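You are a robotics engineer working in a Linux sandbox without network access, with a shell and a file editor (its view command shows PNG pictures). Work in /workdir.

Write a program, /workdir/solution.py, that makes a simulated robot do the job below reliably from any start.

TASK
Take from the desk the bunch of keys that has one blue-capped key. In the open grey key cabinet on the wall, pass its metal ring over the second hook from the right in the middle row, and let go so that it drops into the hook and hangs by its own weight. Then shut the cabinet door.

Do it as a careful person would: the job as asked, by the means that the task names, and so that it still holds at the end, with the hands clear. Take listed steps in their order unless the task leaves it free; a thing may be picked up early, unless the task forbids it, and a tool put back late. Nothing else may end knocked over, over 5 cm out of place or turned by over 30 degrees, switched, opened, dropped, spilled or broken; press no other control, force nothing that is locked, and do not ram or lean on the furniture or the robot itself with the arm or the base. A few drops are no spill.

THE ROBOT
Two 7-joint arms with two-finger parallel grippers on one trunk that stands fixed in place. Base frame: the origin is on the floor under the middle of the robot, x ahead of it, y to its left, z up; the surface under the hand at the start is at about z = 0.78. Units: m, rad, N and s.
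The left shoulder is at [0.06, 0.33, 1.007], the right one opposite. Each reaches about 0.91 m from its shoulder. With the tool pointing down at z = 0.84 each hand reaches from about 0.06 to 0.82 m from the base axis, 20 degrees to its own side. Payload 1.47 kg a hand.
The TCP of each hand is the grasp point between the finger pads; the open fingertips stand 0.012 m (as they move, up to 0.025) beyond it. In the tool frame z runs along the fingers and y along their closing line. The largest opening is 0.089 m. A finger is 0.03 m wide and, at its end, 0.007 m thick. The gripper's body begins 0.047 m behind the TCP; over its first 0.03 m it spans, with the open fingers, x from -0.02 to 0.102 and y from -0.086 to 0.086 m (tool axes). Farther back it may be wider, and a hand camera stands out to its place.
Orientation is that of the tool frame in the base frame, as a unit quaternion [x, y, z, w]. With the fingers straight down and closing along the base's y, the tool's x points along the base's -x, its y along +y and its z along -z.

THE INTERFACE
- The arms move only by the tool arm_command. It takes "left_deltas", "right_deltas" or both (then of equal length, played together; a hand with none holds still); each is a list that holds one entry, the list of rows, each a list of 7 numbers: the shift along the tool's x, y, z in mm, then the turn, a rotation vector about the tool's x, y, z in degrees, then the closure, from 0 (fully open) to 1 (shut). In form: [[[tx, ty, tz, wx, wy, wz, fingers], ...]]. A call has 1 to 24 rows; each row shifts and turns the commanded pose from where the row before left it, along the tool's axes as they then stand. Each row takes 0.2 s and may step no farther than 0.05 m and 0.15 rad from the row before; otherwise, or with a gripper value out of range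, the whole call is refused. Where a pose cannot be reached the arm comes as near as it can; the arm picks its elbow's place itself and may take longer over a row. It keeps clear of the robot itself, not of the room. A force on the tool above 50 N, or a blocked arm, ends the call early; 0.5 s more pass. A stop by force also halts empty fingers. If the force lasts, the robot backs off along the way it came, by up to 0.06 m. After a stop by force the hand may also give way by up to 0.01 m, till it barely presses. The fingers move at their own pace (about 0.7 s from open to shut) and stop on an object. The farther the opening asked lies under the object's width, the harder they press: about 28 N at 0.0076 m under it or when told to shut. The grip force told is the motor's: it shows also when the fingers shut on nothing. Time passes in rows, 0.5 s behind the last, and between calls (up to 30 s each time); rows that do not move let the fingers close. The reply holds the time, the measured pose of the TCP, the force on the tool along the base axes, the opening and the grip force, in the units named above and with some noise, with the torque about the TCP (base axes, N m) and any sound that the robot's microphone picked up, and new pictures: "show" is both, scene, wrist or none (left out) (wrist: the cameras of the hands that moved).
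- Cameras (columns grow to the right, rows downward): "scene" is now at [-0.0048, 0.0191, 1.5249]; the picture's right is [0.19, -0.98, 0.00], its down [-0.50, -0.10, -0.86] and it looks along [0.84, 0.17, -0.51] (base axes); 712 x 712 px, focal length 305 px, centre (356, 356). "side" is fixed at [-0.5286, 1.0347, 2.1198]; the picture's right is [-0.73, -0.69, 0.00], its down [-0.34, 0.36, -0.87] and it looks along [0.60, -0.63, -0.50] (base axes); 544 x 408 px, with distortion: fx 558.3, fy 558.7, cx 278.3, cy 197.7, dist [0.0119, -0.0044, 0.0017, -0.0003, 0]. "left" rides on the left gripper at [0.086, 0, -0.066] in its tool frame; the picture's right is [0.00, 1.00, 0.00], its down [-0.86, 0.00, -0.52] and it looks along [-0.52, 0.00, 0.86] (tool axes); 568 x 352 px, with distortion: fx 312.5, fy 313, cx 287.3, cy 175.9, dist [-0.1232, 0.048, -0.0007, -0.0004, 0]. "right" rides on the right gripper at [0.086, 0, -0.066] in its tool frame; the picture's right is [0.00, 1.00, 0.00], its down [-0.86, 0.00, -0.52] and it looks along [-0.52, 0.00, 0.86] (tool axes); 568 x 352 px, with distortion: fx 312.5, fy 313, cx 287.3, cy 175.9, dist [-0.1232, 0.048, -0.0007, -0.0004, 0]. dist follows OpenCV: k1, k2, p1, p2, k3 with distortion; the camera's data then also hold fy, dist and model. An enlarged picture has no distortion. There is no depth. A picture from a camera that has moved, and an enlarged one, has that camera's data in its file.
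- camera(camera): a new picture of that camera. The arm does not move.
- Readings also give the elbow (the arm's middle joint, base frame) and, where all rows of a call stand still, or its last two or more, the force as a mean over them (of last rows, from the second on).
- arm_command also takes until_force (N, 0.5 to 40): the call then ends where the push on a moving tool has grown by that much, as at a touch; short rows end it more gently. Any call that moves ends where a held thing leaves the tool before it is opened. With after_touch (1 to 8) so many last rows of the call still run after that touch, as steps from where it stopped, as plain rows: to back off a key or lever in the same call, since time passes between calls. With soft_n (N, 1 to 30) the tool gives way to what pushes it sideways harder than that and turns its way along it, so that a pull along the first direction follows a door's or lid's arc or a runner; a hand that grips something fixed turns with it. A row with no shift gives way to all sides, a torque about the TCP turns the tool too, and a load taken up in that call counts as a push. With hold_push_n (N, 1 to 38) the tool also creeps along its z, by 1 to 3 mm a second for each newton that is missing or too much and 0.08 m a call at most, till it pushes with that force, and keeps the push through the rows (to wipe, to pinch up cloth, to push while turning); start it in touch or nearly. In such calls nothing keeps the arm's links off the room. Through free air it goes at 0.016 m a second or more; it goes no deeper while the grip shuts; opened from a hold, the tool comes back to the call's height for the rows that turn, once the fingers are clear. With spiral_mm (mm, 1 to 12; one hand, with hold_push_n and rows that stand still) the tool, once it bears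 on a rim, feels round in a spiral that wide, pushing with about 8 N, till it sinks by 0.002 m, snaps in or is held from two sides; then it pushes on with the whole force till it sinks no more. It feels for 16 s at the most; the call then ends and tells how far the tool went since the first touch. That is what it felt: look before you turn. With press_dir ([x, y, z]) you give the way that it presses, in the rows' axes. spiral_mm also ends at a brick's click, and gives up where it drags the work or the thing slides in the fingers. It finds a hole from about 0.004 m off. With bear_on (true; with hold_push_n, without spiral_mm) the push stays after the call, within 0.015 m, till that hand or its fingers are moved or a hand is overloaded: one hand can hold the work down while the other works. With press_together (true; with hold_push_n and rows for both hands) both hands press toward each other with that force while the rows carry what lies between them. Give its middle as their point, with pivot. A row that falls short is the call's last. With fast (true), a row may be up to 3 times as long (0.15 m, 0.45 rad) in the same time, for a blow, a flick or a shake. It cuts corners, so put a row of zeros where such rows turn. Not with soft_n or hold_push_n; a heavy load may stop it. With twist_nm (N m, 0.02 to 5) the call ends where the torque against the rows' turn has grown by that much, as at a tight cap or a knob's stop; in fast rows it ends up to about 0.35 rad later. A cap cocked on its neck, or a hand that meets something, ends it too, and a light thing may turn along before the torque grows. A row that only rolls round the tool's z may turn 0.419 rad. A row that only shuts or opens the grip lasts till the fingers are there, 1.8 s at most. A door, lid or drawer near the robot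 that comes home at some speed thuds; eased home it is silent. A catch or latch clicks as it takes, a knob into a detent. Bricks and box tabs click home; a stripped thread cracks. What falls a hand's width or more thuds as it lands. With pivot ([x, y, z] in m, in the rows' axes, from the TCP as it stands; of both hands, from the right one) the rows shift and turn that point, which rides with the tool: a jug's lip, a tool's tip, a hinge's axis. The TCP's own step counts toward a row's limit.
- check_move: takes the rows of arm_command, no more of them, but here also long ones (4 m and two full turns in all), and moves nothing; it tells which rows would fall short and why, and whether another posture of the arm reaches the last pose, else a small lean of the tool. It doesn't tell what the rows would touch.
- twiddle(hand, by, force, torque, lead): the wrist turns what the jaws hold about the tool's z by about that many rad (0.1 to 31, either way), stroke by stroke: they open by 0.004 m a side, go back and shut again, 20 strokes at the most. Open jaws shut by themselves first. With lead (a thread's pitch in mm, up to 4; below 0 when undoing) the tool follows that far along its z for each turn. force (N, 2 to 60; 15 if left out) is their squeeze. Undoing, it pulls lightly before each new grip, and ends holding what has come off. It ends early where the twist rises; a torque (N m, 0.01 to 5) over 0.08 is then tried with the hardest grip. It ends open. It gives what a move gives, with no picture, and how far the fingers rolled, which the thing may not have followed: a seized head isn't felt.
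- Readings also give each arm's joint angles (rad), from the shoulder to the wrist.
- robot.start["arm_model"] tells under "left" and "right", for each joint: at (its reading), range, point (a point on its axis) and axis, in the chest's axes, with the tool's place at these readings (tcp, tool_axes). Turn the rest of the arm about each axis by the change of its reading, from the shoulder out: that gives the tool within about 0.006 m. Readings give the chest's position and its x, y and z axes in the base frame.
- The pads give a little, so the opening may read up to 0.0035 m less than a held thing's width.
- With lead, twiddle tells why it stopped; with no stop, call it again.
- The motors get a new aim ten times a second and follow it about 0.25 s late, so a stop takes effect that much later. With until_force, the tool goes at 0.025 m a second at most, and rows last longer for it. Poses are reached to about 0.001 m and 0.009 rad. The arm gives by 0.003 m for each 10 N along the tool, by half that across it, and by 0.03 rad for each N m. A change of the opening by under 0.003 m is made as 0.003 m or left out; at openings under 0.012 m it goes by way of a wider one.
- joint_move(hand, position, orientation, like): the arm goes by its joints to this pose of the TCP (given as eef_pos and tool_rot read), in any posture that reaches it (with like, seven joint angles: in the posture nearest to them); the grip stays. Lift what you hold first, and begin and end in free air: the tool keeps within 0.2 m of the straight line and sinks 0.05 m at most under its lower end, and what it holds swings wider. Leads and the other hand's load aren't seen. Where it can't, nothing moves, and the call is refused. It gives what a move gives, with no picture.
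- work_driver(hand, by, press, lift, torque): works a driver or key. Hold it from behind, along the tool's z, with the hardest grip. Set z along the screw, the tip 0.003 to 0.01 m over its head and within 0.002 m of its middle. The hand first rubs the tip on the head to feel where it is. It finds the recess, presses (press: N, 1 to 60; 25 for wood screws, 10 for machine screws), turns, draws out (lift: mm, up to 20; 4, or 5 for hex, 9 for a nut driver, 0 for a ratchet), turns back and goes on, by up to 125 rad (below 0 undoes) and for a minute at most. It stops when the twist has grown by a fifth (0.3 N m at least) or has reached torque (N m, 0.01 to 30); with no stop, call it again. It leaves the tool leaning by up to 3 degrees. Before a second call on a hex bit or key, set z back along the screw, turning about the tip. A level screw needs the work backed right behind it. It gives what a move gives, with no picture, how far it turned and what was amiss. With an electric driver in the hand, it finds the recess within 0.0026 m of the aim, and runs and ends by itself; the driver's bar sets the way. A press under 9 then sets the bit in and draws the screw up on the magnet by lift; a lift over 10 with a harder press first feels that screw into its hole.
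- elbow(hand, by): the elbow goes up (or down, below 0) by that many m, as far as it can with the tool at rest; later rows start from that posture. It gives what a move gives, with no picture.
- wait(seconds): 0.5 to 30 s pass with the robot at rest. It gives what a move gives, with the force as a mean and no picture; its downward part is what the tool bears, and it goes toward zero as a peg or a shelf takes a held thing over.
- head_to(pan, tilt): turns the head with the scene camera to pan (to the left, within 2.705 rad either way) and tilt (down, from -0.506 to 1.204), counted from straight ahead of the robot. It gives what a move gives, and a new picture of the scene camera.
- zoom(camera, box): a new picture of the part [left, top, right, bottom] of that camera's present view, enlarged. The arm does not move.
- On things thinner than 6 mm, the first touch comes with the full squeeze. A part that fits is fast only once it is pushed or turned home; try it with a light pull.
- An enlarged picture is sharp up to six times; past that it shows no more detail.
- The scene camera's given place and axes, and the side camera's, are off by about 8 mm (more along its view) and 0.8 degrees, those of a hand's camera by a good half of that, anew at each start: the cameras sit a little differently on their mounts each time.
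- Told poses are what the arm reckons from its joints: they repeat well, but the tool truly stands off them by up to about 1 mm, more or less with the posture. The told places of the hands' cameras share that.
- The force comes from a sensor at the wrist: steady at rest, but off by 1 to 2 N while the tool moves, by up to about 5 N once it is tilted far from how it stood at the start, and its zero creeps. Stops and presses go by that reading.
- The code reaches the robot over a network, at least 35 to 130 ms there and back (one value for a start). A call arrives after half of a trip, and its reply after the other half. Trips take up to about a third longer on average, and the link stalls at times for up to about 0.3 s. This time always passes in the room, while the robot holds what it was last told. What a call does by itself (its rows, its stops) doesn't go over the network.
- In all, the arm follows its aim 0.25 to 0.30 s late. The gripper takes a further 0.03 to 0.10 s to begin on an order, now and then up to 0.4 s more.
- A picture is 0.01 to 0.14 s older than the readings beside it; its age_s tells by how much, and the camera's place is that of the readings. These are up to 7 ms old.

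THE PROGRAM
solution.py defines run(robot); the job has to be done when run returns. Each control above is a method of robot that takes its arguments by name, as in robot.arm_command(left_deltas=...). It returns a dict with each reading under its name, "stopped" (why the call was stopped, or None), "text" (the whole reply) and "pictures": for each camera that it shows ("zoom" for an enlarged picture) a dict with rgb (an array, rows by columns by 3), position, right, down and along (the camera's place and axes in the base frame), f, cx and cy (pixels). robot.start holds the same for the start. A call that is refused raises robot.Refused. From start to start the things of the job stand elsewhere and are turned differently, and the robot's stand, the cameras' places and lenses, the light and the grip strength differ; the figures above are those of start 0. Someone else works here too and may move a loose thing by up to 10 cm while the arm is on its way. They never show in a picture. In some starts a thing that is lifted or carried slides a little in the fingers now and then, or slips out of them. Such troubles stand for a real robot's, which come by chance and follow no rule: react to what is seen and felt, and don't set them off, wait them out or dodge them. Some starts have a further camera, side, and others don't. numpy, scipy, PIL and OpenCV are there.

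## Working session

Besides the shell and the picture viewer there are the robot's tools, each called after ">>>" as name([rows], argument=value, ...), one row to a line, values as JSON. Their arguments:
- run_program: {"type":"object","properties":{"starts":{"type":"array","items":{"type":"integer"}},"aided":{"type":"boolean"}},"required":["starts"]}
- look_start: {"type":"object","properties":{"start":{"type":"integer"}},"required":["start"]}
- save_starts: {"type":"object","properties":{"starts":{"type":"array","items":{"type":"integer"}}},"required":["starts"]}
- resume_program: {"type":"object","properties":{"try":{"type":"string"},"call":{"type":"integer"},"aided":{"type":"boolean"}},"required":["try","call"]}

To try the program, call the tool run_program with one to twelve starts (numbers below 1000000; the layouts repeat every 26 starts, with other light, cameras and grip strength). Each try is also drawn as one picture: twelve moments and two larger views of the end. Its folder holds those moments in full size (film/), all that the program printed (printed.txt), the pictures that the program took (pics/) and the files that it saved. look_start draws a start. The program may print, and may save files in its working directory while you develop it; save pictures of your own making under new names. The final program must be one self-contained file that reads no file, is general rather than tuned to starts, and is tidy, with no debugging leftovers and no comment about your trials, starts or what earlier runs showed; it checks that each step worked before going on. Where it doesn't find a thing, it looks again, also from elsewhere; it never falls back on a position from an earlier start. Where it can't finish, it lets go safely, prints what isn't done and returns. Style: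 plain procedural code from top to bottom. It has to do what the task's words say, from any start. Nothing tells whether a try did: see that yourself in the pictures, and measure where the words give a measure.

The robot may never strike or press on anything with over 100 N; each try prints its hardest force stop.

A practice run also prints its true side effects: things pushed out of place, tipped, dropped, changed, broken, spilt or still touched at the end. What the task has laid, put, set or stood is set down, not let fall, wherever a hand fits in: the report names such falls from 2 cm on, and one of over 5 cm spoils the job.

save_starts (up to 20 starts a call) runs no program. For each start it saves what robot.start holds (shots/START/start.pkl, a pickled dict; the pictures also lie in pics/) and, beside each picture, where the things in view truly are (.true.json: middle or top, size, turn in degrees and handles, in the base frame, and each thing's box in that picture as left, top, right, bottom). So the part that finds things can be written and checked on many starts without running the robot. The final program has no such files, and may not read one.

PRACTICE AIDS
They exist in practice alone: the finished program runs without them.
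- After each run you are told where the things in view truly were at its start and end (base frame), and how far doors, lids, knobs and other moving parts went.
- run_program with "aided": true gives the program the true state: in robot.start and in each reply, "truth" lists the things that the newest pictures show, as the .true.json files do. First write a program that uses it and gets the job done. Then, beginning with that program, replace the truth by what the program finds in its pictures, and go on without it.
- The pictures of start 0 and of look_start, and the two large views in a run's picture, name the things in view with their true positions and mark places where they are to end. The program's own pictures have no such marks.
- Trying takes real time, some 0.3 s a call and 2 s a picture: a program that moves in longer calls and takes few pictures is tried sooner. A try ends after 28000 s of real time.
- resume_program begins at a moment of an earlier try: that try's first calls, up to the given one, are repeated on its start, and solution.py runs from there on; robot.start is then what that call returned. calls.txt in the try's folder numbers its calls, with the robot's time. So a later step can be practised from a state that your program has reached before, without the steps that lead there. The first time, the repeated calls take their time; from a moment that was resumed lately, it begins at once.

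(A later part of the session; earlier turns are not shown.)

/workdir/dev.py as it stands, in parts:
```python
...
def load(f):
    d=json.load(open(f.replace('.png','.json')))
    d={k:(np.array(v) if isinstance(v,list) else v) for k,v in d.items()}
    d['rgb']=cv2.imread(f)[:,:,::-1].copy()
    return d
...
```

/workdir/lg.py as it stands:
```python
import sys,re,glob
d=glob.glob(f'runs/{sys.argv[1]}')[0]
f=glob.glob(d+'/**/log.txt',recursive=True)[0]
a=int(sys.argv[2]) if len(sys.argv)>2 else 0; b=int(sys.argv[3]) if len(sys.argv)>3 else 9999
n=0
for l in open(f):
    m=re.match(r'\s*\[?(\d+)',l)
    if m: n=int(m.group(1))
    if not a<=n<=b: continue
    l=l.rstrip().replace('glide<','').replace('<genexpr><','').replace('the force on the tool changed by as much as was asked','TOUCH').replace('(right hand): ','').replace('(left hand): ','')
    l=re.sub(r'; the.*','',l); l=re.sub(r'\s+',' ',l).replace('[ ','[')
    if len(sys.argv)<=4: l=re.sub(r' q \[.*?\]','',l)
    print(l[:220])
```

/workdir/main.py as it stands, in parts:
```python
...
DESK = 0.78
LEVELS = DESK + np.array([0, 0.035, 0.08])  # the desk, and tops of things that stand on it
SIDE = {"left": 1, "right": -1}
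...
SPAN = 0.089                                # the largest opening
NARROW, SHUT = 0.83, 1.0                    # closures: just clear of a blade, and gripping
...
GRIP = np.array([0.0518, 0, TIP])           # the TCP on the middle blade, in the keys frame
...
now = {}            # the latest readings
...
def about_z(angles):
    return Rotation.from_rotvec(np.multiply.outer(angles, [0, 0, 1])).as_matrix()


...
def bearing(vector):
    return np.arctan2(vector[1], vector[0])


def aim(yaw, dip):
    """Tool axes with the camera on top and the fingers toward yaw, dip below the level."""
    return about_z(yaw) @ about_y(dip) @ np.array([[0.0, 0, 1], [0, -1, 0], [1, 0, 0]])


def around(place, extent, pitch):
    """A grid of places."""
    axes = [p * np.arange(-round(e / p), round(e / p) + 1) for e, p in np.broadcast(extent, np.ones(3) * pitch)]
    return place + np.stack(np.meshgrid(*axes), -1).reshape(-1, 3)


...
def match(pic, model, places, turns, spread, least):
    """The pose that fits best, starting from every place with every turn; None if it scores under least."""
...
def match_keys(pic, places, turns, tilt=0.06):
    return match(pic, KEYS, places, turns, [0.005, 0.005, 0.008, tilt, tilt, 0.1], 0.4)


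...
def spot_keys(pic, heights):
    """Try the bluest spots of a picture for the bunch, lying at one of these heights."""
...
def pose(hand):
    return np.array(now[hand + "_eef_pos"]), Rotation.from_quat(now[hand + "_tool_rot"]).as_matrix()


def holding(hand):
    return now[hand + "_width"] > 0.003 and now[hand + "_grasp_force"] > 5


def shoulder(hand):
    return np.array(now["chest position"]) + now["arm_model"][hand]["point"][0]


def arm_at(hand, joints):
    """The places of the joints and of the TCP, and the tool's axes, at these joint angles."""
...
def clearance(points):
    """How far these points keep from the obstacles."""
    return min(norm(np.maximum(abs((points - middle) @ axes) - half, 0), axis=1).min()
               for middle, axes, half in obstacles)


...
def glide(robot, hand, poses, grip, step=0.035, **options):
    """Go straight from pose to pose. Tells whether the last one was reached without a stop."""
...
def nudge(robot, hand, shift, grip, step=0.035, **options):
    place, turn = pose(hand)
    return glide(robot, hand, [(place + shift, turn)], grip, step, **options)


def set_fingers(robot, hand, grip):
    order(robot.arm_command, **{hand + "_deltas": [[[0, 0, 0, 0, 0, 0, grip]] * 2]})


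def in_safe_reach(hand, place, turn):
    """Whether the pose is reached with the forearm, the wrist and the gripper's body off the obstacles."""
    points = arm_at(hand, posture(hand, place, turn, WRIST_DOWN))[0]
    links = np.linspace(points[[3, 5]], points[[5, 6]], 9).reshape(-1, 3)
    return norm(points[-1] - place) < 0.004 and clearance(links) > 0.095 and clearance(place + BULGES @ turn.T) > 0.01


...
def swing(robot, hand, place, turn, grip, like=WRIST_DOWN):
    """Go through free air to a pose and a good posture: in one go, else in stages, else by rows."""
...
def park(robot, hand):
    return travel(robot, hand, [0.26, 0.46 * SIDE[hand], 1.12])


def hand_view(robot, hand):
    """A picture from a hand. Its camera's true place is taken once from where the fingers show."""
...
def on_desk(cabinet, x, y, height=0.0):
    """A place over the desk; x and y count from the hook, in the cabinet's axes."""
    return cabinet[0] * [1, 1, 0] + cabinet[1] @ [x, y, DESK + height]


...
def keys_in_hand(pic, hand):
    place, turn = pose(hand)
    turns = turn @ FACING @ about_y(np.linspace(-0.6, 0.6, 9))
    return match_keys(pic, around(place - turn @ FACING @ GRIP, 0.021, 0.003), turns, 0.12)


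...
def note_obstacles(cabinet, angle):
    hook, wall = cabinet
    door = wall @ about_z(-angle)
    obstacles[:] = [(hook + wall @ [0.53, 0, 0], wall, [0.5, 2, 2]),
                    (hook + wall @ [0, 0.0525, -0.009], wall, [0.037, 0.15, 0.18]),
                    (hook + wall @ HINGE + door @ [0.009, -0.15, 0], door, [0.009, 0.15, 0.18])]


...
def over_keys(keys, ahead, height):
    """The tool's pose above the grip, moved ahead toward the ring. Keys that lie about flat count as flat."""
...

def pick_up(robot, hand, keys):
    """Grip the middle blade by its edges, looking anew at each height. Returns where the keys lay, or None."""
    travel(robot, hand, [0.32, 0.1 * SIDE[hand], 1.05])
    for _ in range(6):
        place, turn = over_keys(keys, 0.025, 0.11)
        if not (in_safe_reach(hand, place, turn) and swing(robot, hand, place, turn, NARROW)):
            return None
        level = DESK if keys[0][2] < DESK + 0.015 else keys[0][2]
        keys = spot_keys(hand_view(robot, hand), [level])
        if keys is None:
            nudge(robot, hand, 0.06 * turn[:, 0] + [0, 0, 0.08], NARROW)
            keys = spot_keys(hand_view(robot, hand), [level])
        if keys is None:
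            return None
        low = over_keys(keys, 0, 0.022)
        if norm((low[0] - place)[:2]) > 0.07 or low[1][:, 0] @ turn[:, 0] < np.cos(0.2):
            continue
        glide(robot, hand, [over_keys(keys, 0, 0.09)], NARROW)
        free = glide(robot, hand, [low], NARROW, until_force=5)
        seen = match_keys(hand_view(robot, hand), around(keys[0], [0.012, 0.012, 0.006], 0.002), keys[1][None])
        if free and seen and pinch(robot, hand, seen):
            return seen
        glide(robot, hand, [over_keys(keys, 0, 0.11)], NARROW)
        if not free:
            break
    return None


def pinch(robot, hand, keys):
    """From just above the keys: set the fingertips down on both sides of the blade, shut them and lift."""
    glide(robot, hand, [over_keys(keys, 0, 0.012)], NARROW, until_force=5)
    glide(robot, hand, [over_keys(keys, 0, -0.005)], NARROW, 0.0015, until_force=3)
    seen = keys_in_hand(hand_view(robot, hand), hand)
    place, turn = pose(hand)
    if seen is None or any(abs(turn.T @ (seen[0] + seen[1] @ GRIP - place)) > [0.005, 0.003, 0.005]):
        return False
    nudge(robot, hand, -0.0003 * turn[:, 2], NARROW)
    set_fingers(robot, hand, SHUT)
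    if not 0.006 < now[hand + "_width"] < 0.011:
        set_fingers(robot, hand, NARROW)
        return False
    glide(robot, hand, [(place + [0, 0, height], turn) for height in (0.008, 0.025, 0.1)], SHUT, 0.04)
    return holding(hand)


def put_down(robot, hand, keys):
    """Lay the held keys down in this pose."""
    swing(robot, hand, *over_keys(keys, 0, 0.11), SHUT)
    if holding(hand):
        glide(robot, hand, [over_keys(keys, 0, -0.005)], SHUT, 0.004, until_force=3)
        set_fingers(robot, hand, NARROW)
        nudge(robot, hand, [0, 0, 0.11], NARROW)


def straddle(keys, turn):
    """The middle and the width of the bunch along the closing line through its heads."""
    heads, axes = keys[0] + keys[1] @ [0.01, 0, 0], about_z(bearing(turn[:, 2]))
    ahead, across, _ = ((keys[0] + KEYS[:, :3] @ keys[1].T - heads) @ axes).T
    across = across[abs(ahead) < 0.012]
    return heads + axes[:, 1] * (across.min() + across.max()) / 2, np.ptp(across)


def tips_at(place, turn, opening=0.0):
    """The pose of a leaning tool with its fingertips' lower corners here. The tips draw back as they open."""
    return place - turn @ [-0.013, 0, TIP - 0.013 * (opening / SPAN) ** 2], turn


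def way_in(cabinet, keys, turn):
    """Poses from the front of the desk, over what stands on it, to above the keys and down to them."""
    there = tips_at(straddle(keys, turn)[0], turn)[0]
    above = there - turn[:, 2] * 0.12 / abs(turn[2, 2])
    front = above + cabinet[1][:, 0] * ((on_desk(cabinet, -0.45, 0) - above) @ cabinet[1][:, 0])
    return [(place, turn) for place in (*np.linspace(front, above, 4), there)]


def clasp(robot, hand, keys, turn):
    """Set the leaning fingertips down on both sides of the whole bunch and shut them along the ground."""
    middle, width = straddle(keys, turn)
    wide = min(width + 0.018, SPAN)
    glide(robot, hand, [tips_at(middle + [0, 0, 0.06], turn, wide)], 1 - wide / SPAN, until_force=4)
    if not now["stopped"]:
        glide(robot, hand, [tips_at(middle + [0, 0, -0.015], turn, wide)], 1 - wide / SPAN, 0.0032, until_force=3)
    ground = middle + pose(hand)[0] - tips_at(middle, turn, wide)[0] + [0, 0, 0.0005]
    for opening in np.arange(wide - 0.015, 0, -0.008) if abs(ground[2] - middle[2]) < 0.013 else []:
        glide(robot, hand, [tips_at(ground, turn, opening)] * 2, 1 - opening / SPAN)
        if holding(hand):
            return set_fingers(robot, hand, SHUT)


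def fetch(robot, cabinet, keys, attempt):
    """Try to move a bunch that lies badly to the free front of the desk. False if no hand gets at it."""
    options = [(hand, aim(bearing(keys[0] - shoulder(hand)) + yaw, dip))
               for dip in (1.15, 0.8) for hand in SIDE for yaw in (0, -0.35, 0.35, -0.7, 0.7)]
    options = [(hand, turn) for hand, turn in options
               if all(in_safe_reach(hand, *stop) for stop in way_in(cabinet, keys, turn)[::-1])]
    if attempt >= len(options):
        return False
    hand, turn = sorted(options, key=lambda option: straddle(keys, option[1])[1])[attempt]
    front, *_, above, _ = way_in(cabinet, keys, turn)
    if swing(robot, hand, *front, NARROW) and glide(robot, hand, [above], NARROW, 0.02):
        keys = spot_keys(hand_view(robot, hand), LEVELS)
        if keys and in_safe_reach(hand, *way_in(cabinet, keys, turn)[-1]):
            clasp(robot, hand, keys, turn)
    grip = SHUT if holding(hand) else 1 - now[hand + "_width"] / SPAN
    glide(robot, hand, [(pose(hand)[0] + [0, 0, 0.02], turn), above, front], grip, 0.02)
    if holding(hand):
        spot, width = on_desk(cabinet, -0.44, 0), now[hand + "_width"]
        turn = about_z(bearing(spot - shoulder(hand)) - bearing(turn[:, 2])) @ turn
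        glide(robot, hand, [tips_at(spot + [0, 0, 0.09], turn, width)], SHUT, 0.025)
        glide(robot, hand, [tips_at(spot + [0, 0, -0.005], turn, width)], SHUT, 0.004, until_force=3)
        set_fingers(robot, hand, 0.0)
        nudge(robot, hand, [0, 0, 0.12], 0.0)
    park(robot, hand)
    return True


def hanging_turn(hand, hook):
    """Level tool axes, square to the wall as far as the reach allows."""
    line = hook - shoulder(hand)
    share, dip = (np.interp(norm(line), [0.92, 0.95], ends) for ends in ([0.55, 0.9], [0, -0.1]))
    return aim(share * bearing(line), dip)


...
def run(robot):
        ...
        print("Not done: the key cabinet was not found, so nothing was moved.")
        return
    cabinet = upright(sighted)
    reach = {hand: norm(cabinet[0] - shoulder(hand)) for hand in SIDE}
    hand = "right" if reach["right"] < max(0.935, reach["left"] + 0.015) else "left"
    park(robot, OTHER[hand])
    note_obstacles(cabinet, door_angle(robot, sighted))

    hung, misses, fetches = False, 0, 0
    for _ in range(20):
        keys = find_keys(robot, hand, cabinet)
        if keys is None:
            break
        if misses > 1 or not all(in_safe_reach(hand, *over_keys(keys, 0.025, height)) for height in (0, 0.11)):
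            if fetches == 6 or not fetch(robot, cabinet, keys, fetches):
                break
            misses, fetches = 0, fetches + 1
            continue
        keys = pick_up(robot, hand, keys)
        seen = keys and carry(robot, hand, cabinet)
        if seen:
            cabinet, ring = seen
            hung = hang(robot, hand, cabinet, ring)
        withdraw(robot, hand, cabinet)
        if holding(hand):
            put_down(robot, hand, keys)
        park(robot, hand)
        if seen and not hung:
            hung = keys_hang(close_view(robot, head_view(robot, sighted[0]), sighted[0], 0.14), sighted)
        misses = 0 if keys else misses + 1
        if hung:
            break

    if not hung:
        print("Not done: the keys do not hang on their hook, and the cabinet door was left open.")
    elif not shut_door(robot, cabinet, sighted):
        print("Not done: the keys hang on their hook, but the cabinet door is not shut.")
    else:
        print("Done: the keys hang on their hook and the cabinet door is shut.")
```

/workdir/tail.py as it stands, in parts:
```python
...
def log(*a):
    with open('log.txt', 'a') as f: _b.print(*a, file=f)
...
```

```bash
cd /workdir && python3 - <<'EOF'
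import re
for t in ('024_start32','024_start37'):
    print('==',t)
    L=open(f'runs/{t}/log.txt').read().split('\n')
    i=[k for k,l in enumerate(L) if 'FORCED' in l][0]
    last=None;n=0
    for l in L[i:]:
        m=re.match(r'\s*(\d+)\s+([\d.]+) (\S+) ([lr]) (\[.*?\]) F (\[.*?\]) w (\S+)',l)
        if m and ('fetch' in m.group(3) and ('swing' in m.group(3) or 'clasp' in m.group(3) and 'in row' in l) or 'thud' in l or 'click' in l or 'left the' in l):
            print(m.group(1),m.group(3)[-22:],m.group(4),m.group(5),m.group(6),m.group(7),re.sub(r'.*q \[.*?\]','',l)[:70]);n+=1
        if n>26:break
EOF
python3 lg.py 024_start32 30 62 | grep -vE "KEYS [0-9.]+/0.4 [0-9.]+s$" | cut -c1-150
```

```text
== 024_start32
25 t_fingers<survey<carry r [0.6426, 0.033, 1.3901] [1.4, 0.1, -1.1] 0.0   heard: thud
149 by_joints<swing<fetch r [0.3595, -0.2527, 0.9312] [0.4, -0.2, -1.0] 0.0148  
153 glide<clasp<fetch r [0.5779, -0.2135, 0.8264] [-2.5, -0.7, 4.2] 0.0635  in row 13 (right hand): the force on the tool changed by as much as w
276 by_joints<swing<fetch r [0.3595, -0.2912, 0.9291] [0.7, 0.4, -1.4] 0.0151  
280 glide<clasp<fetch r [0.5712, -0.2188, 0.8269] [-0.4, -0.1, 0.3] 0.0625  in row 13 (right hand): the force on the tool changed by as much as w
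403 by_joints<swing<fetch r [0.3604, -0.2338, 0.9316] [0.5, 0.3, -0.4] 0.0148  
407 glide<clasp<fetch r [0.5769, -0.2128, 0.8261] [0.3, 0.5, -0.2] 0.0628  in row 13 (right hand): the force on the tool changed by as much as w
530 by_joints<swing<fetch l [0.3606, -0.2078, 0.932] [0.3, 0.3, 0.4] 0.0151  
534 glide<clasp<fetch l [0.58, -0.2066, 0.8242] [0.6, 0.2, 1.6] 0.072  in row 14 (left hand): the force on the tool changed by as much as wa
657 by_joints<swing<fetch l [0.36, -0.1988, 0.9307] [0.4, 0.9, 0.2] 0.0151   heard: click
661 glide<clasp<fetch l [0.5722, -0.2054, 0.8251] [0.7, 0.2, 0.5] 0.0733  in row 13 (left hand): the force on the tool changed by as much as wa
784 by_joints<swing<fetch l [0.3599, -0.2003, 0.9288] [0.1, 0.0, 0.1] 0.0151  
788 glide<clasp<fetch l [0.5738, -0.2044, 0.8246] [0.5, 0.5, 0.3] 0.0752  in row 14 (left hand): the force on the tool changed by as much as wa
== 024_start37
 [30] KEYS 0.60/0.4 1.8s [571.2 -230.4 782.6] rot [-2.5 -1.4 19.9] ERR [7.6 -11.9 3.5]
 31 57.7 travel<pick_up r [0.3201, -0.1007, 1.0501] F [-0.1, 0.3, -0.1] w 0.0148 g 0.3
 32 62.4 by_joints<swing<pick_up r [0.5959, -0.2212, 0.9181] F [0.1, 0.3, 0.0] w 0.0148 g 0.0
 [33] KEYS 0.66/0.4 0.6s [563.1 -218.1 779.4] rot [-0.8 0. 20.2] ERR [-0.5 0.5 -0.2]
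 34 64.0 pick_up r [0.6126, -0.2, 0.8945] F [0.1, 0.4, -0.3] w 0.0148 g 0.1
 35 67.4 pick_up r [0.6113, -0.2006, 0.8264] F [-0.2, 0.0, 0.0] w 0.0148 g 0.1
 [36] KEYS 0.55/0.4 0.1s [563.3 -218. 778.9] rot [-0.2 -0.8 19.9] ERR [-0.2 0.5 -0.3] inhand [-0.4 0.2 21.8] [-0.4 -0.6 -0.4]
 37 68.6 pinch<pick_up r [0.6112, -0.1996, 0.8166] F [-0.5, 0.1, -0.3] w 0.0148 g 0.0
 38 70.0 pinch<pick_up r [0.6123, -0.2002, 0.8146] F [-0.7, 0.5, 0.4] w 0.0148 g 0.0 in row 4 TOUCH
 [39] KEYS 0.57/0.4 0.9s [563.6 -218.1 778.6] rot [0.3 -1.2 20. ] ERR [0.1 0.4 -0.4] inhand [0.6 -0.2 9.9] [0.2 -1.2 0.2]
 40 72.0 pick_up r [0.6108, -0.2001, 0.9148] F [-0.1, -0.1, -0.1] w 0.0148 g 0.1
 41 73.3 by_joints<swing<pick_up r [0.5884, -0.209, 0.9142] F [-0.1, 0.2, 0.0] w 0.0148 g 0.1
 [42] KEYS 0.66/0.4 0.8s [563.2 -218.1 778.4] rot [0.3 -0.9 20.4] ERR [-0.4 0.5 -0.8]
 43 74.8 pick_up r [0.6113, -0.1995, 0.8941] F [-0.1, 0.4, 0.0] w 0.0148 g 0.1
 44 78.1 pick_up r [0.612, -0.2, 0.8264] F [-0.3, 0.3, 0.1] w 0.0148 g 0.0
 [45] KEYS 0.54/0.4 0.2s [563.6 -218. 778.8] rot [0.1 -1.2 19.9] ERR [0. 0.5 -0.2] inhand [0.5 -0.3 21.5] [-0.1 -0.8 -0.4]
 46 79.5 pinch<pick_up r [0.6122, -0.2005, 0.8168] F [-0.1, 0.4, -0.2] w 0.0148 g 0.0
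 47 80.9 pinch<pick_up r [0.6123, -0.2007, 0.8149] F [-0.1, 0.1, 0.2] w 0.0148 g 0.0 in row 4 TOUCH
 [48] KEYS 0.56/0.4 0.7s [563.7 -218.2 778.7] rot [0.3 -1.2 19.9] ERR [0.1 0.2 -0.3] inhand [0.4 0. 10.1] [0. -1.2 -0.4]
 49 82.8 pick_up r [0.6119, -0.2006, 0.9143] F [0.0, -0.2, -0.1] w 0.0148 g 0.1
 50 84.1 by_joints<swing<pick_up r [0.5882, -0.2087, 0.9143] F [0.0, 0.2, 0.1] w 0.0148 g 0.2
 [51] KEYS 0.64/0.4 0.8s [562.9 -218.1 778.6] rot [0.5 -0.9 20.5] ERR [-0.7 0.5 -0.6]
 52 85.6 pick_up r [0.6118, -0.2002, 0.8946] F [0.1, 0.5, -0.1] w 0.0148 g 0.0
 53 88.9 pick_up r [0.6108, -0.1997, 0.8261] F [0.0, -0.1, 0.1] w 0.0148 g 0.1
 [54] KEYS 0.55/0.4 0.1s [563.6 -218.2 778.9] rot [-0. -1. 19.8] ERR [0. 0.2 -0.2] inhand [-0.7 -1.2 21.3] [0.1 -1.3 -1. ]
 55 90.1 pinch<pick_up r [0.6131, -0.2006, 0.8168] F [0.0, 0.3, -0.3] w 0.0148 g 0.1
 56 91.6 pinch<pick_up r [0.6122, -0.2003, 0.8146] F [0.0, 0.1, 0.3] w 0.0148 g 0.0 in row 5 TOUCH
 [57] KEYS 0.55/0.4 1.3s [563.8 -218.2 778.7] rot [0.3 -1. 19.9] ERR [0.2 0.2 -0.4] inhand [0.3 -0.3 10. ] [0.2 -0.8 0.1]
 58 93.6 pick_up r [0.6116, -0.2011, 0.9146] F [-0.2, -0.1, -0.1] w 0.0148 g 0.1
 59 94.9 by_joints<swing<pick_up r [0.5882, -0.2089, 0.915] F [0.2, 0.0, -0.3] w 0.0148 g 0.1
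 [60] KEYS 0.63/0.4 1.1s [563.5 -218.3 778.3] rot [0.3 -0.9 20.5] ERR [-0.1 0.3 -0.8]
 61 96.5 pick_up r [0.6114, -0.1992, 0.8935] F [-0.2, 0.6, -0.2] w 0.0148 g 0.1
 62 99.7 pick_up r [0.612, -0.2006, 0.8258] F [-0.1, 0.5, -0.3] w 0.0148 g 0.2
```

View /workdir/runs/024_start32/film.png

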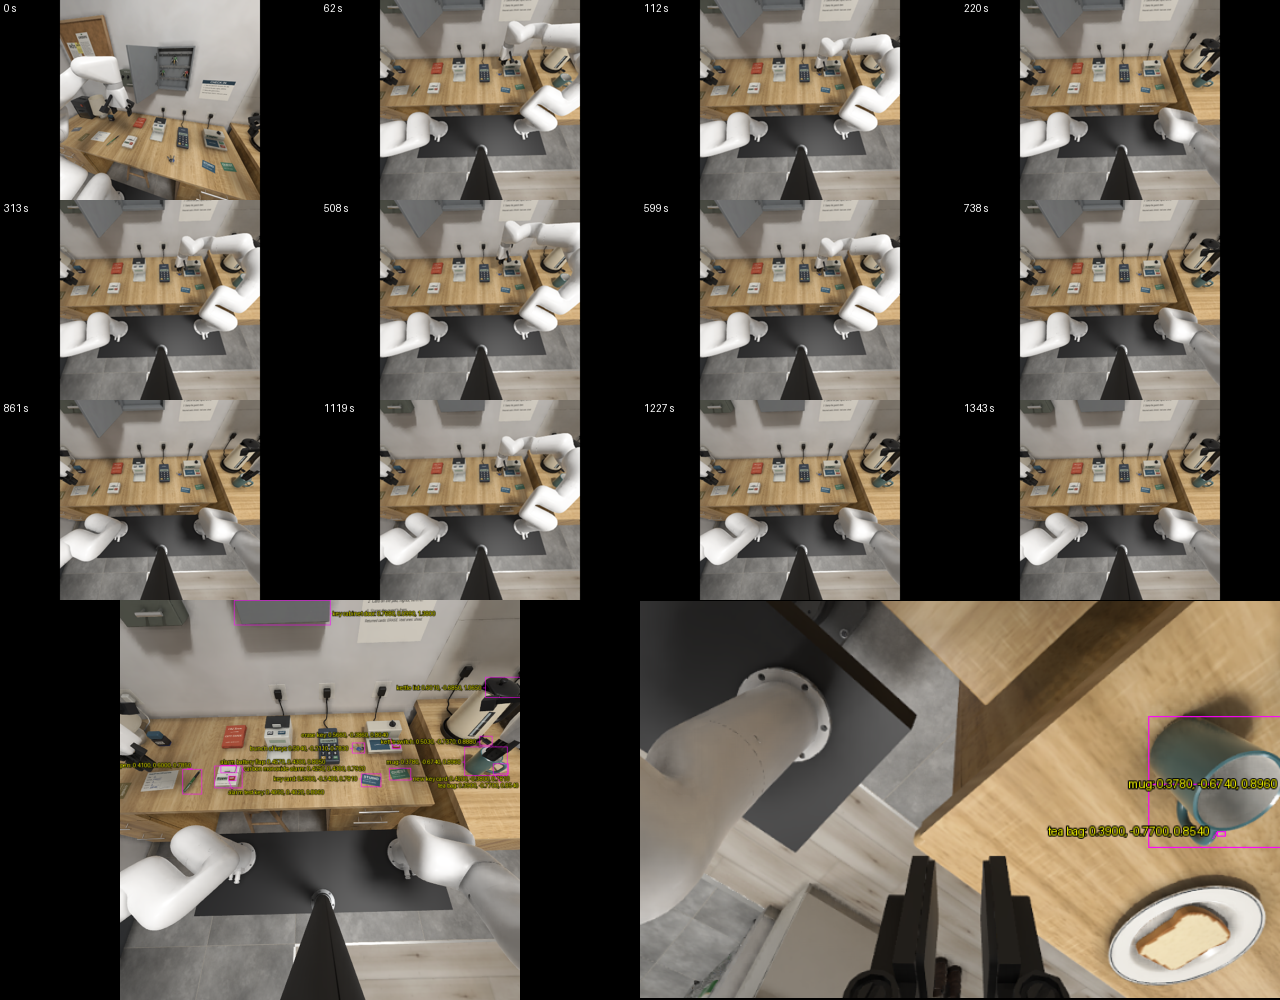

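```bash
cd /workdir && python3 lg.py 024_start32 3 3 q | cut -c1-170; python3 lg.py 024_start32 530 537 q | grep -v KEYS | cut -c1-170; python3 lg.py 024_start32 657 664 q | grep -v KEYS| cut -c1-170; echo; python3 lg.py 024_start37 | grep -E "FORCED|fetch|DROP|left the|thud" | cut -c1-130 | head -40; python3 lg.py 024_start37 20 60 | grep -E "KEYS.*rot|TOUCH" | cut -c1-150 | head -14
cat > t31.py <<'EOF'
import pickle,numpy as np
exec(open('main.py').read())
np.set_printoptions(precision=2,suppress=True)
now.update(pickle.load(open('shots/1/start.pkl','rb')))
note_obstacles((np.array([0.816,0.047,1.388]),np.eye(3)),np.radians(105))
import re
L=[l for l in open('runs/024_start32/log.txt') if re.match(r'\s*\d+\s+[\d.]+ \S+ l ',l)]
Q=[(l.split()[0],l.split()[2][-20:],np.array([float(x) for x in re.search(r'q \[(.*?)\]',l).group(1).split()])) for l in L]
for (a,_,qa),(b,n,qb) in zip(Q,Q[1:]):
    cs=[]
    for q in np.linspace(qa,qb,9):
        p,_=arm_at('left',q); cs.append(clearance(np.linspace(p[[2,3,5]],p[[3,5,6]],9).reshape(-1,3)))
    print(a,b,n,np.array(cs))
EOF
python3 t31.py
```

```text
 3 6.2 travel<park l [0.2594, 0.4601, 1.1201] F [0.0, -0.5, 0.0] w 0.0151 g 0.1 q [1.3 -1.4 -0.5 2.1 -0.7 2.3 -2.4]
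 DOOR 105.6 true 105.0
530 839.1 by_joints<swing<fetch l [0.3606, -0.2078, 0.932] F [0.3, 0.3, 0.4] w 0.0151 g 0.0 q [0.7 0.4 0.6 1.7 -0.7 1. 1.5]
531 841.5 fetch l [0.5294, -0.2084, 0.9324] F [0.1, 0.0, 0.6] w 0.0151 g 0.1 q [0.6 0.7 0.5 1.3 -0.8 1. 1.2]
 [532] FINGERS 1.16/0.75 0.7s [526.5 -212.2 917.7] rot [174.1 -11.2 37.5]
533 848.0 clasp<fetch l [0.5792, -0.2061, 0.8616] F [0.1, 0.6, 0.4] w 0.072 g 0.0 q [0.6 0.9 0.4 1.1 -0.8 0.9 1.1]
534 851.4 clasp<fetch l [0.58, -0.2066, 0.8242] F [0.6, 0.2, 1.6] w 0.072 g 0.4 q [0.6 1. 0.4 1.1 -0.8 0.9 1.2] in row 14 TOUCH
535 855.5 fetch l [0.3603, -0.2052, 0.9309] F [0.7, 0.4, 0.5] w 0.072 g 0.0 q [0.7 0.4 0.6 1.7 -0.7 1. 1.5]
536 860.1 travel<park l [0.2599, 0.4599, 1.1225] F [0.5, -0.5, 0.5] w 0.0151 g 0.1 q [0.3 -0.9 -0.5 2.2 -0.4 1.8 -0.2]
657 1040.9 by_joints<swing<fetch l [0.36, -0.1988, 0.9307] F [0.4, 0.9, 0.2] w 0.0151 g 0.1 q [0.7 0.4 0.6 1.9 -1.2 1. 1.9] heard: click
658 1042.5 fetch l [0.4587, -0.1994, 0.9306] F [0.6, 0.2, 0.2] w 0.0151 g 0.0 q [0.7 0.5 0.5 1.7 -1.2 0.9 1.7]
660 1050.6 clasp<fetch l [0.5738, -0.2056, 0.8579] F [0.7, 0.4, 0.4] w 0.0733 g 0.0 q [0.6 0.8 0.4 1.4 -1.3 0.7 1.7]
661 1053.6 clasp<fetch l [0.5722, -0.2054, 0.8251] F [0.7, 0.2, 0.5] w 0.0733 g 0.0 q [0.6 0.9 0.4 1.4 -1.4 0.7 1.7] in row 13 TOUCH
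662 1057.2 fetch l [0.3604, -0.1989, 0.9308] F [0.8, 0.3, -0.1] w 0.0733 g 0.1 q [0.8 0.4 0.5 1.9 -1.2 1. 1.9]
663 1061.8 travel<park l [0.2609, 0.4596, 1.1186] F [0.9, -0.3, 0.4] w 0.0151 g 0.0 q [0.6 -1.1 -0.5 2.2 -0.5 1.9 0. ]

 20 34.4 by_joints<swing<carry r [0.3875, -0.0371, 0.9272] F [-1.2, 0.3, 0.5] w 0.0 g 22.5 the held thing left the tool
 37 63.4 by_joints<swing<carry r [0.3859, 0.0152, 0.9264] F [-0.2, 0.4, 0.6] w 0.0 g 22.8 the held thing left the tool
208 305.0 by_joints<swing<fetch l [0.3175, 0.0183, 0.9258] F [-0.2, 0.0, 0.3] w 0.0148 g 0.2
209 306.4 fetch l [0.3827, 0.0189, 0.9275] F [-0.4, -0.2, 0.0] w 0.0148 g 0.1
211 312.6 clasp<fetch l [0.44, 0.0035, 0.865] F [0.0, 0.0, 0.1] w 0.0632 g 0.0
212 317.1 clasp<fetch l [0.439, 0.0031, 0.8112] F [-0.2, -0.3, 0.4] w 0.0632 g 0.1 in row 20 TOUCH
213 318.1 clasp<fetch l [0.4386, 0.0041, 0.8142] F [0.0, -0.3, 0.1] w 0.0484 g 0.0
214 319.2 clasp<fetch l [0.4378, 0.004, 0.8152] F [-0.1, -0.3, 0.1] w 0.0404 g 0.2
215 320.2 clasp<fetch l [0.4368, 0.0042, 0.8159] F [-0.1, -0.5, 0.3] w 0.0324 g 0.1
216 321.4 clasp<fetch l [0.4364, 0.0029, 0.8179] F [0.1, -0.2, 1.6] w 0.0241 g 0.1 in row 2 the held thing left the tool
217 322.4 clasp<fetch l [0.4363, 0.003, 0.8183] F [-0.9, -1.1, 3.3] w 0.0164 g 0.0
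218 323.4 clasp<fetch l [0.4367, 0.0042, 0.8187] F [-1.1, -1.1, 4.9] w 0.0088 g 1.3
219 324.4 clasp<fetch l [0.4369, 0.0047, 0.8182] F [-1.4, 0.9, 6.5] w 0.0 g 21.8
220 325.8 fetch l [0.4315, 0.0057, 0.844] F [-0.1, -0.5, 0.2] w 0.0 g 22.6 in row 3 the held thing left the tool
390 563.1 by_joints<swing<fetch l [0.3173, 0.0257, 0.9278] F [-0.4, -0.1, 0.3] w 0.0148 g 0.0
391 564.3 fetch l [0.3775, 0.0262, 0.9288] F [-0.8, -0.2, -0.2] w 0.0148 g 0.1
393 570.4 clasp<fetch l [0.437, 0.0094, 0.8608] F [-0.5, -0.4, 0.0] w 0.0647 g 0.1
394 574.6 clasp<fetch l [0.4375, 0.0096, 0.8098] F [-1.1, 0.4, 1.1] w 0.0653 g 0.5 in row 18 TOUCH
395 575.6 clasp<fetch l [0.4361, 0.01, 0.8132] F [-0.6, -0.2, 0.0] w 0.0491 g 0.0
396 576.6 clasp<fetch l [0.4361, 0.0102, 0.8132] F [-0.4, -0.3, 0.2] w 0.0412 g 0.5
397 577.7 clasp<fetch l [0.4347, 0.0106, 0.8158] F [-0.4, -0.3, -0.1] w 0.0341 g 0.1
398 578.7 clasp<fetch l [0.436, 0.0098, 0.8148] F [-0.6, -0.3, 0.5] w 0.0252 g 0.0
399 579.7 clasp<fetch l [0.4355, 0.0106, 0.8166] F [-0.6, -0.2, 0.1] w 0.0172 g 0.1
400 580.7 clasp<fetch l [0.4342, 0.0109, 0.8162] F [-0.5, -0.2, 0.0] w 0.01 g 0.1
401 581.7 clasp<fetch l [0.4354, 0.0104, 0.8161] F [-0.5, -0.3, 0.3] w 0.0 g 22.1
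402 584.5 fetch l [0.3176, 0.0278, 0.9284] F [-0.5, -0.2, 0.0] w 0.0 g 21.7
 FORCED DROP 0.12
 [24] KEYS 0.65/0.4 0.8s [430.1 -78.8 782.9] rot [-0.7 1.4 121.1] ERR [-8.2 2. 3. ]
 [27] KEYS 0.60/0.4 1.0s [440.1 -80.5 780.2] rot [-0.3 -2.1 121.3] ERR [1.6 -0. 0.9]
 [30] KEYS 0.61/0.4 0.4s [439.2 -80.7 780.5] rot [-1.1 -1.1 121.7] ERR [0.7 -0.2 0.8] inhand [-0.9 1.2 22.3] [-1.5 0.5 0.5]
 32 57.4 pinch<pick_up r [0.4119, -0.0369, 0.8053] F [-0.3, -0.2, 1.0] w 0.0148 g 0.2 in row 11 TOUCH
 [33] KEYS 0.63/0.4 1.2s [439.4 -80.8 780.9] rot [-0.9 -0.5 121.8] ERR [0.8 -0.3 1.2] inhand [-0.2 0.1 -0.2] [-0.3 0.4 0.1]
 [43] KEYS 0.68/0.4 0.5s [444.9 3.7 776.5] rot [-12.2 -7.7 155.4] ERR [-1.4 2.5 -9.8]
 [45] KEYS 0.65/0.4 1.3s [440.8 -2.6 778.3] rot [-14.5 -7.1 154.9] ERR [-5.4 -3.7 -8.7]
 [48] KEYS 0.67/0.4 1.2s [446.8 1.6 786.5] rot [-11.5 -6.7 155.6] ERR [0.6 0.3 0.3]
 [51] KEYS 0.62/0.4 0.2s [446.5 1.5 787.1] rot [-12.7 -6.8 155.3] ERR [0.2 0.3 0.5] inhand [-0.1 -0.2 22.2] [-0.5 1. -0.6]
 53 91.7 pinch<pick_up r [0.3956, 0.0214, 0.8084] F [-0.1, 0.2, 0.7] w 0.0148 g 0.2 in row 7 TOUCH
 [54] KEYS 0.61/0.4 0.6s [446.3 1.4 787.3] rot [-13.1 -6.5 155.2] ERR [0.1 0.2 0.6] inhand [-0.9 0.3 3.8] [-0. 0.2 -0.1]
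 [60] KEYS 0.64/0.4 0.8s [446.9 1.5 784.8] rot [-11.7 -4.7 155.7] ERR [0.7 0.3 -1.6]
3 530 y_joints<swing<fetch [0.24 0.22 0.21 0.24 0.3  0.37 0.37 0.35 0.32]
530 531 glide<fetch [0.32 0.31 0.31 0.3  0.29 0.29 0.28 0.27 0.26]
531 533 glide<clasp<fetch [0.26 0.26 0.26 0.25 0.25 0.25 0.25 0.24 0.24]
533 534 glide<clasp<fetch [0.24 0.24 0.24 0.24 0.24 0.24 0.24 0.24 0.24]
534 535 glide<fetch [0.24 0.24 0.25 0.26 0.27 0.28 0.3  0.31 0.32]
535 536 genexpr><travel<park [0.32 0.32 0.3  0.26 0.16 0.08 0.1  0.18 0.26]
536 657 y_joints<swing<fetch [0.26 0.18 0.1  0.07 0.15 0.24 0.31 0.33 0.32]
657 658 glide<fetch [0.32 0.32 0.32 0.32 0.31 0.31 0.31 0.31 0.31]
658 660 glide<clasp<fetch [0.31 0.3  0.29 0.28 0.28 0.27 0.26 0.26 0.25]
660 661 glide<clasp<fetch [0.25 0.25 0.25 0.25 0.25 0.25 0.24 0.24 0.24]
661 662 glide<fetch [0.24 0.25 0.26 0.27 0.29 0.3  0.31 0.32 0.33]
662 663 genexpr><travel<park [0.33 0.34 0.33 0.28 0.19 0.12 0.13 0.19 0.26]
663 784 y_joints<swing<fetch [0.26 0.19 0.13 0.14 0.21 0.3  0.35 0.35 0.33]
784 785 glide<fetch [0.33 0.33 0.33 0.32 0.32 0.32 0.31 0.31 0.31]
785 787 glide<clasp<fetch [0.31 0.3  0.29 0.28 0.28 0.27 0.26 0.26 0.25]
787 788 glide<clasp<fetch [0.25 0.25 0.25 0.25 0.25 0.25 0.24 0.24 0.24]
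788 789 glide<fetch [0.24 0.25 0.26 0.27 0.29 0.3  0.31 0.32 0.33]
789 790 genexpr><travel<park [0.33 0.34 0.33 0.28 0.19 0.12 0.13 0.19 0.26]
```

```bash
cd /workdir && python3 - <<'EOF'
s=open('main.py').read()
def rep(a,b):
    global s
    assert s.count(a)==1,(a,s.count(a))
    s=s.replace(a,b)
def between(a,b,new):
    global s
    i,j=s.index(a),s.index(b)
    s=s[:i]+new+s[j:]

between('def pick_up(','def put_down(','''def pinch(robot, hand, keys):
    """Set the fingertips down on both sides of the blade and shut them. Returns where the keys lay, or None."""
    if not glide(robot, hand, [over_keys(keys, 0, 0.022)], NARROW, until_force=5):
        return None
    keys = match_keys(hand_view(robot, hand), around(keys[0], [0.012, 0.012, 0.006], 0.002), keys[1][None])
    if keys is None:
        return None
    glide(robot, hand, [over_keys(keys, 0, 0.012)], NARROW, until_force=5)
    glide(robot, hand, [over_keys(keys, 0, -0.005)], NARROW, 0.0015, until_force=3)
    seen = keys_in_hand(hand_view(robot, hand), hand)
    place, turn = pose(hand)
    if seen is None or any(abs(turn.T @ (seen[0] + seen[1] @ GRIP - place)) > [0.005, 0.003, 0.005]):
        return None
    nudge(robot, hand, -0.0003 * turn[:, 2], NARROW)
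    set_fingers(robot, hand, SHUT)
    if not 0.006 < now[hand + "_width"] < 0.011:
        set_fingers(robot, hand, NARROW)
        return None
    return keys


def pick_up(robot, hand, keys):
    """Lift the bunch by its middle blade, looking anew at each height. Returns where the keys lay, or None."""
    travel(robot, hand, [0.32, 0.1 * SIDE[hand], 1.05])
    for _ in range(6):
        place, turn = over_keys(keys, 0.025, 0.11)
        if not (can_pinch(hand, keys) and swing(robot, hand, place, turn, NARROW)):
            return None
        level = DESK if keys[0][2] < DESK + 0.015 else keys[0][2]
        keys = spot_keys(hand_view(robot, hand), [level])
        if keys is None:
            nudge(robot, hand, 0.06 * turn[:, 0] + [0, 0, 0.08], NARROW)
            keys = spot_keys(hand_view(robot, hand), [level])
        if keys is None:
            return None
        above = over_keys(keys, 0, 0.09)
        if norm((above[0] - place)[:2]) > 0.07 or above[1][:, 0] @ turn[:, 0] < np.cos(0.2):
            continue
        glide(robot, hand, [above], NARROW)
        gripped = pinch(robot, hand, keys)
        if gripped:
            place, turn = pose(hand)
            glide(robot, hand, [(place + [0, 0, height], turn) for height in (0.008, 0.025, 0.1)], SHUT, 0.04)
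            if holding(hand):
                return gripped
        glide(robot, hand, [over_keys(keys, 0, 0.11)], NARROW)
        if not gripped:
            break
    return None


''')
rep('''def pinch(robot, hand, keys):
''','''def can_pinch(hand, keys):
    return all(in_safe_reach(hand, *over_keys(keys, 0.025, height)) for height in (0, 0.11))


def pinch(robot, hand, keys):
''')
between('def clasp(','def hanging_turn(','''def clasp(robot, hand, keys, turn):
    """Set the leaning fingertips down on both sides of the whole bunch and shut them along the ground."""
    middle, width = straddle(keys, turn)
    wide = min(width + 0.015, SPAN)
    if not glide(robot, hand, [tips_at(middle + [0, 0, 0.06], turn, wide)], 1 - wide / SPAN, until_force=4):
        return
    glide(robot, hand, [tips_at(middle + [0, 0, -0.02], turn, wide)], 1 - wide / SPAN, 0.0035, until_force=3)
    ground = middle + pose(hand)[0] - tips_at(middle, turn, wide)[0]
    if ground[2] > middle[2] + 0.008:
        return
    for opening in np.arange(wide - 0.015, 0.01, -0.008):
        glide(robot, hand, [tips_at(ground + [0, 0, 0.0005], turn, opening)] * 2, 1 - opening / SPAN)
        if holding(hand):
            set_fingers(robot, hand, SHUT)
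            return


def fetch(robot, cabinet, keys, tried):
    """Try to move a bunch that lies badly to the free front of the desk, with a hand from that side.

    The narrowest grip comes first, then those least like the ones in tried. False if no way is left.
    """
    options = [(hand, aim(bearing(keys[0] - shoulder(hand)) + yaw, dip))
               for hand in SIDE if keys[0][1] * SIDE[hand] > -0.05
               for dip in (1.15, 0.65) for yaw in np.linspace(-1.4, 1.4, 9)]
    options.sort(key=lambda option: straddle(keys, option[1])[1] + 0.05 * option[1][2, 2]
                 + sum(0.1 * (option[1][:, 1] @ earlier[:, 1]) ** 4 for earlier in tried))
    for hand, turn in options:
        way = way_in(cabinet, keys, turn)
        if all(in_safe_reach(hand, *stop) for stop in way[::-1]):
            break
    else:
        return False
    tried.append(turn)
    front, above = way[0], way[-2]
    travel(robot, hand, [0.26, front[0][1], 1.0])
    if swing(robot, hand, *front, NARROW) and glide(robot, hand, [above], NARROW, 0.02):
        keys = spot_keys(hand_view(robot, hand), LEVELS)
        if keys and in_safe_reach(hand, *way_in(cabinet, keys, turn)[-1]):
            clasp(robot, hand, keys, turn)
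    width = now[hand + "_width"]
    grip = SHUT if holding(hand) else 1 - width / SPAN
    glide(robot, hand, [(pose(hand)[0] + [0, 0, 0.02], turn), above, front], grip, 0.02)
    if holding(hand):
        spot = on_desk(cabinet, -0.45, 0) * [1, 0, 1]
        turn = about_z(bearing(spot - shoulder(hand)) - bearing(turn[:, 2])) @ turn
        if glide(robot, hand, [tips_at(spot + [0, 0, 0.09], turn, width)], SHUT, 0.025):
            glide(robot, hand, [tips_at(spot + [0, 0, -0.005], turn, width)], SHUT, 0.004, until_force=3)
        set_fingers(robot, hand, 0.0)
        nudge(robot, hand, [0, 0, 0.12], 0.0)
    travel(robot, hand, [0.26, pose(hand)[0][1], 1.0])
    park(robot, hand)
    return True


''')
rep('hung, misses, fetches = False, 0, 0','hung, misses, tried = False, 0, []')
rep('''        if misses > 1 or not all(in_safe_reach(hand, *over_keys(keys, 0.025, height)) for height in (0, 0.11)):
            if fetches == 6 or not fetch(robot, cabinet, keys, fetches):
                break
            misses, fetches = 0, fetches + 1
            continue
''','''        if misses == 3 or not can_pinch(hand, keys):
            if len(tried) == 6 or not fetch(robot, cabinet, keys, tried):
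                break
            misses = min(misses, 2)
            continue
''')
rep('"Not done: the keys do not hang on their hook, and the cabinet door was left open."','"Not done: the keys do not hang on their hook, so the cabinet door was not shut either."')
open('main.py','w').write(s)
EOF
cat > t32.py <<'EOF'
import pickle,time,numpy as np
exec(open('main.py').read())
np.set_printoptions(precision=2,suppress=True)
now.update(pickle.load(open('shots/1/start.pkl','rb')))
class Stop(Exception): pass
def travel(robot,hand,place,grip=0): raise Stop(hand,np.array(place))
cases=[((0.866,0.047),(0.661,-0.037,0.816),-3),((0.816,-0.003),(0.498,0.453,.78),-115),((0.816,0.047),(0.684,0.051,.78),-59),((0.766,-0.153),(0.498,0.262,.78),-123),((0.766,-0.053),(0.754,0.035,.78),1),((0.766,-0.003),(0.759,0.229,.78),40),((0.816,0.047),(0.584,-0.211,.78),23),((0.766,-0.153),(0.76,-0.164,.78),-178),((0.866,0.047),(0.85,0.05,.78),90),((0.866,0.047),(0.33,-0.3,.78),90)]
for H,c,a in cases:
    cab=(np.array([*H,1.388]),np.eye(3)); note_obstacles(cab,np.radians(105))
    R=about_z(np.radians(a)); keys=(np.array(c)-R@[0.0218,0,0],R)
    t=time.time(); out=[]; tried=[]
    for k in range(4):
        try: fetch(None,cab,keys,tried); out.append('none'); break
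        except Stop as e: T=tried[-1]; out.append(f'{e.args[0][0]} yaw{np.degrees(bearing(T[:,2])):.0f} dip{-np.arcsin(T[2,2]):.2f} w{straddle(keys,T)[1]*1000:.0f} y{e.args[1][1]:.2f}')
    print(H,c,a,f'{time.time()-t:.1f}s',' | '.join(out))
EOF
python3 t32.py; awk 'length>120' main.py
```

```text
(0.866, 0.047) (0.661, -0.037, 0.816) -3 1.8s l yaw8 dip1.15 w45 y-0.04 | r yaw107 dip1.15 w67 y-0.08 | r yaw67 dip1.15 w67 y-0.09 | l yaw-32 dip1.15 w57 y0.00
(0.816, -0.003) (0.498, 0.453, 0.78) -115 2.0s l yaw58 dip1.15 w45 y0.42 | l yaw-42 dip1.15 w66 y0.49 | l yaw-2 dip1.15 w68 y0.45 | l yaw78 dip1.15 w45 y0.41
(0.816, 0.047) (0.684, 0.051, 0.78) -59 3.6s l yaw-63 dip0.65 w45 y0.21 | l yaw17 dip1.15 w67 y0.03 | l yaw57 dip1.15 w69 y0.01 | l yaw-23 dip1.15 w64 y0.07
(0.766, -0.153) (0.498, 0.262, 0.78) -123 2.0s l yaw54 dip1.15 w45 y0.23 | l yaw-46 dip1.15 w67 y0.30 | l yaw14 dip1.15 w67 y0.25 | l yaw-87 dip1.15 w65 y0.32
(0.766, -0.053) (0.754, 0.035, 0.78) 1 15.5s r yaw8 dip0.65 w45 y0.01 | r yaw-32 dip0.65 w63 y0.14 | r yaw49 dip0.65 w68 y-0.10 | r yaw-32 dip0.65 w63 y0.14
(0.766, -0.003) (0.759, 0.229, 0.78) 40 13.8s l yaw51 dip0.65 w45 y0.09 | l yaw51 dip0.65 w45 y0.09 | l yaw51 dip0.65 w45 y0.09 | l yaw51 dip0.65 w45 y0.09
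(0.816, 0.047) (0.584, -0.211, 0.78) 23 1.8s r yaw12 dip1.15 w45 y-0.23 | r yaw93 dip1.15 w68 y-0.27 | r yaw-48 dip1.15 w65 y-0.17 | r yaw52 dip1.15 w57 y-0.26
(0.766, -0.153) (0.76, -0.164, 0.78) -178 2.5s none
(0.866, 0.047) (0.85, 0.05, 0.78) 90 19.2s l yaw19 dip0.65 w65 y-0.01 | l yaw-21 dip0.65 w68 y0.11 | r yaw44 dip0.65 w68 y-0.07 | l yaw-21 dip0.65 w68 y0.11
(0.866, 0.047) (0.33, -0.3, 0.78) 90 2.3s r yaw-79 dip1.15 w45 y-0.26 | r yaw-18 dip1.15 w66 y-0.29 | r yaw42 dip1.15 w68 y-0.34 | r yaw-79 dip1.15 w45 y-0.26
```

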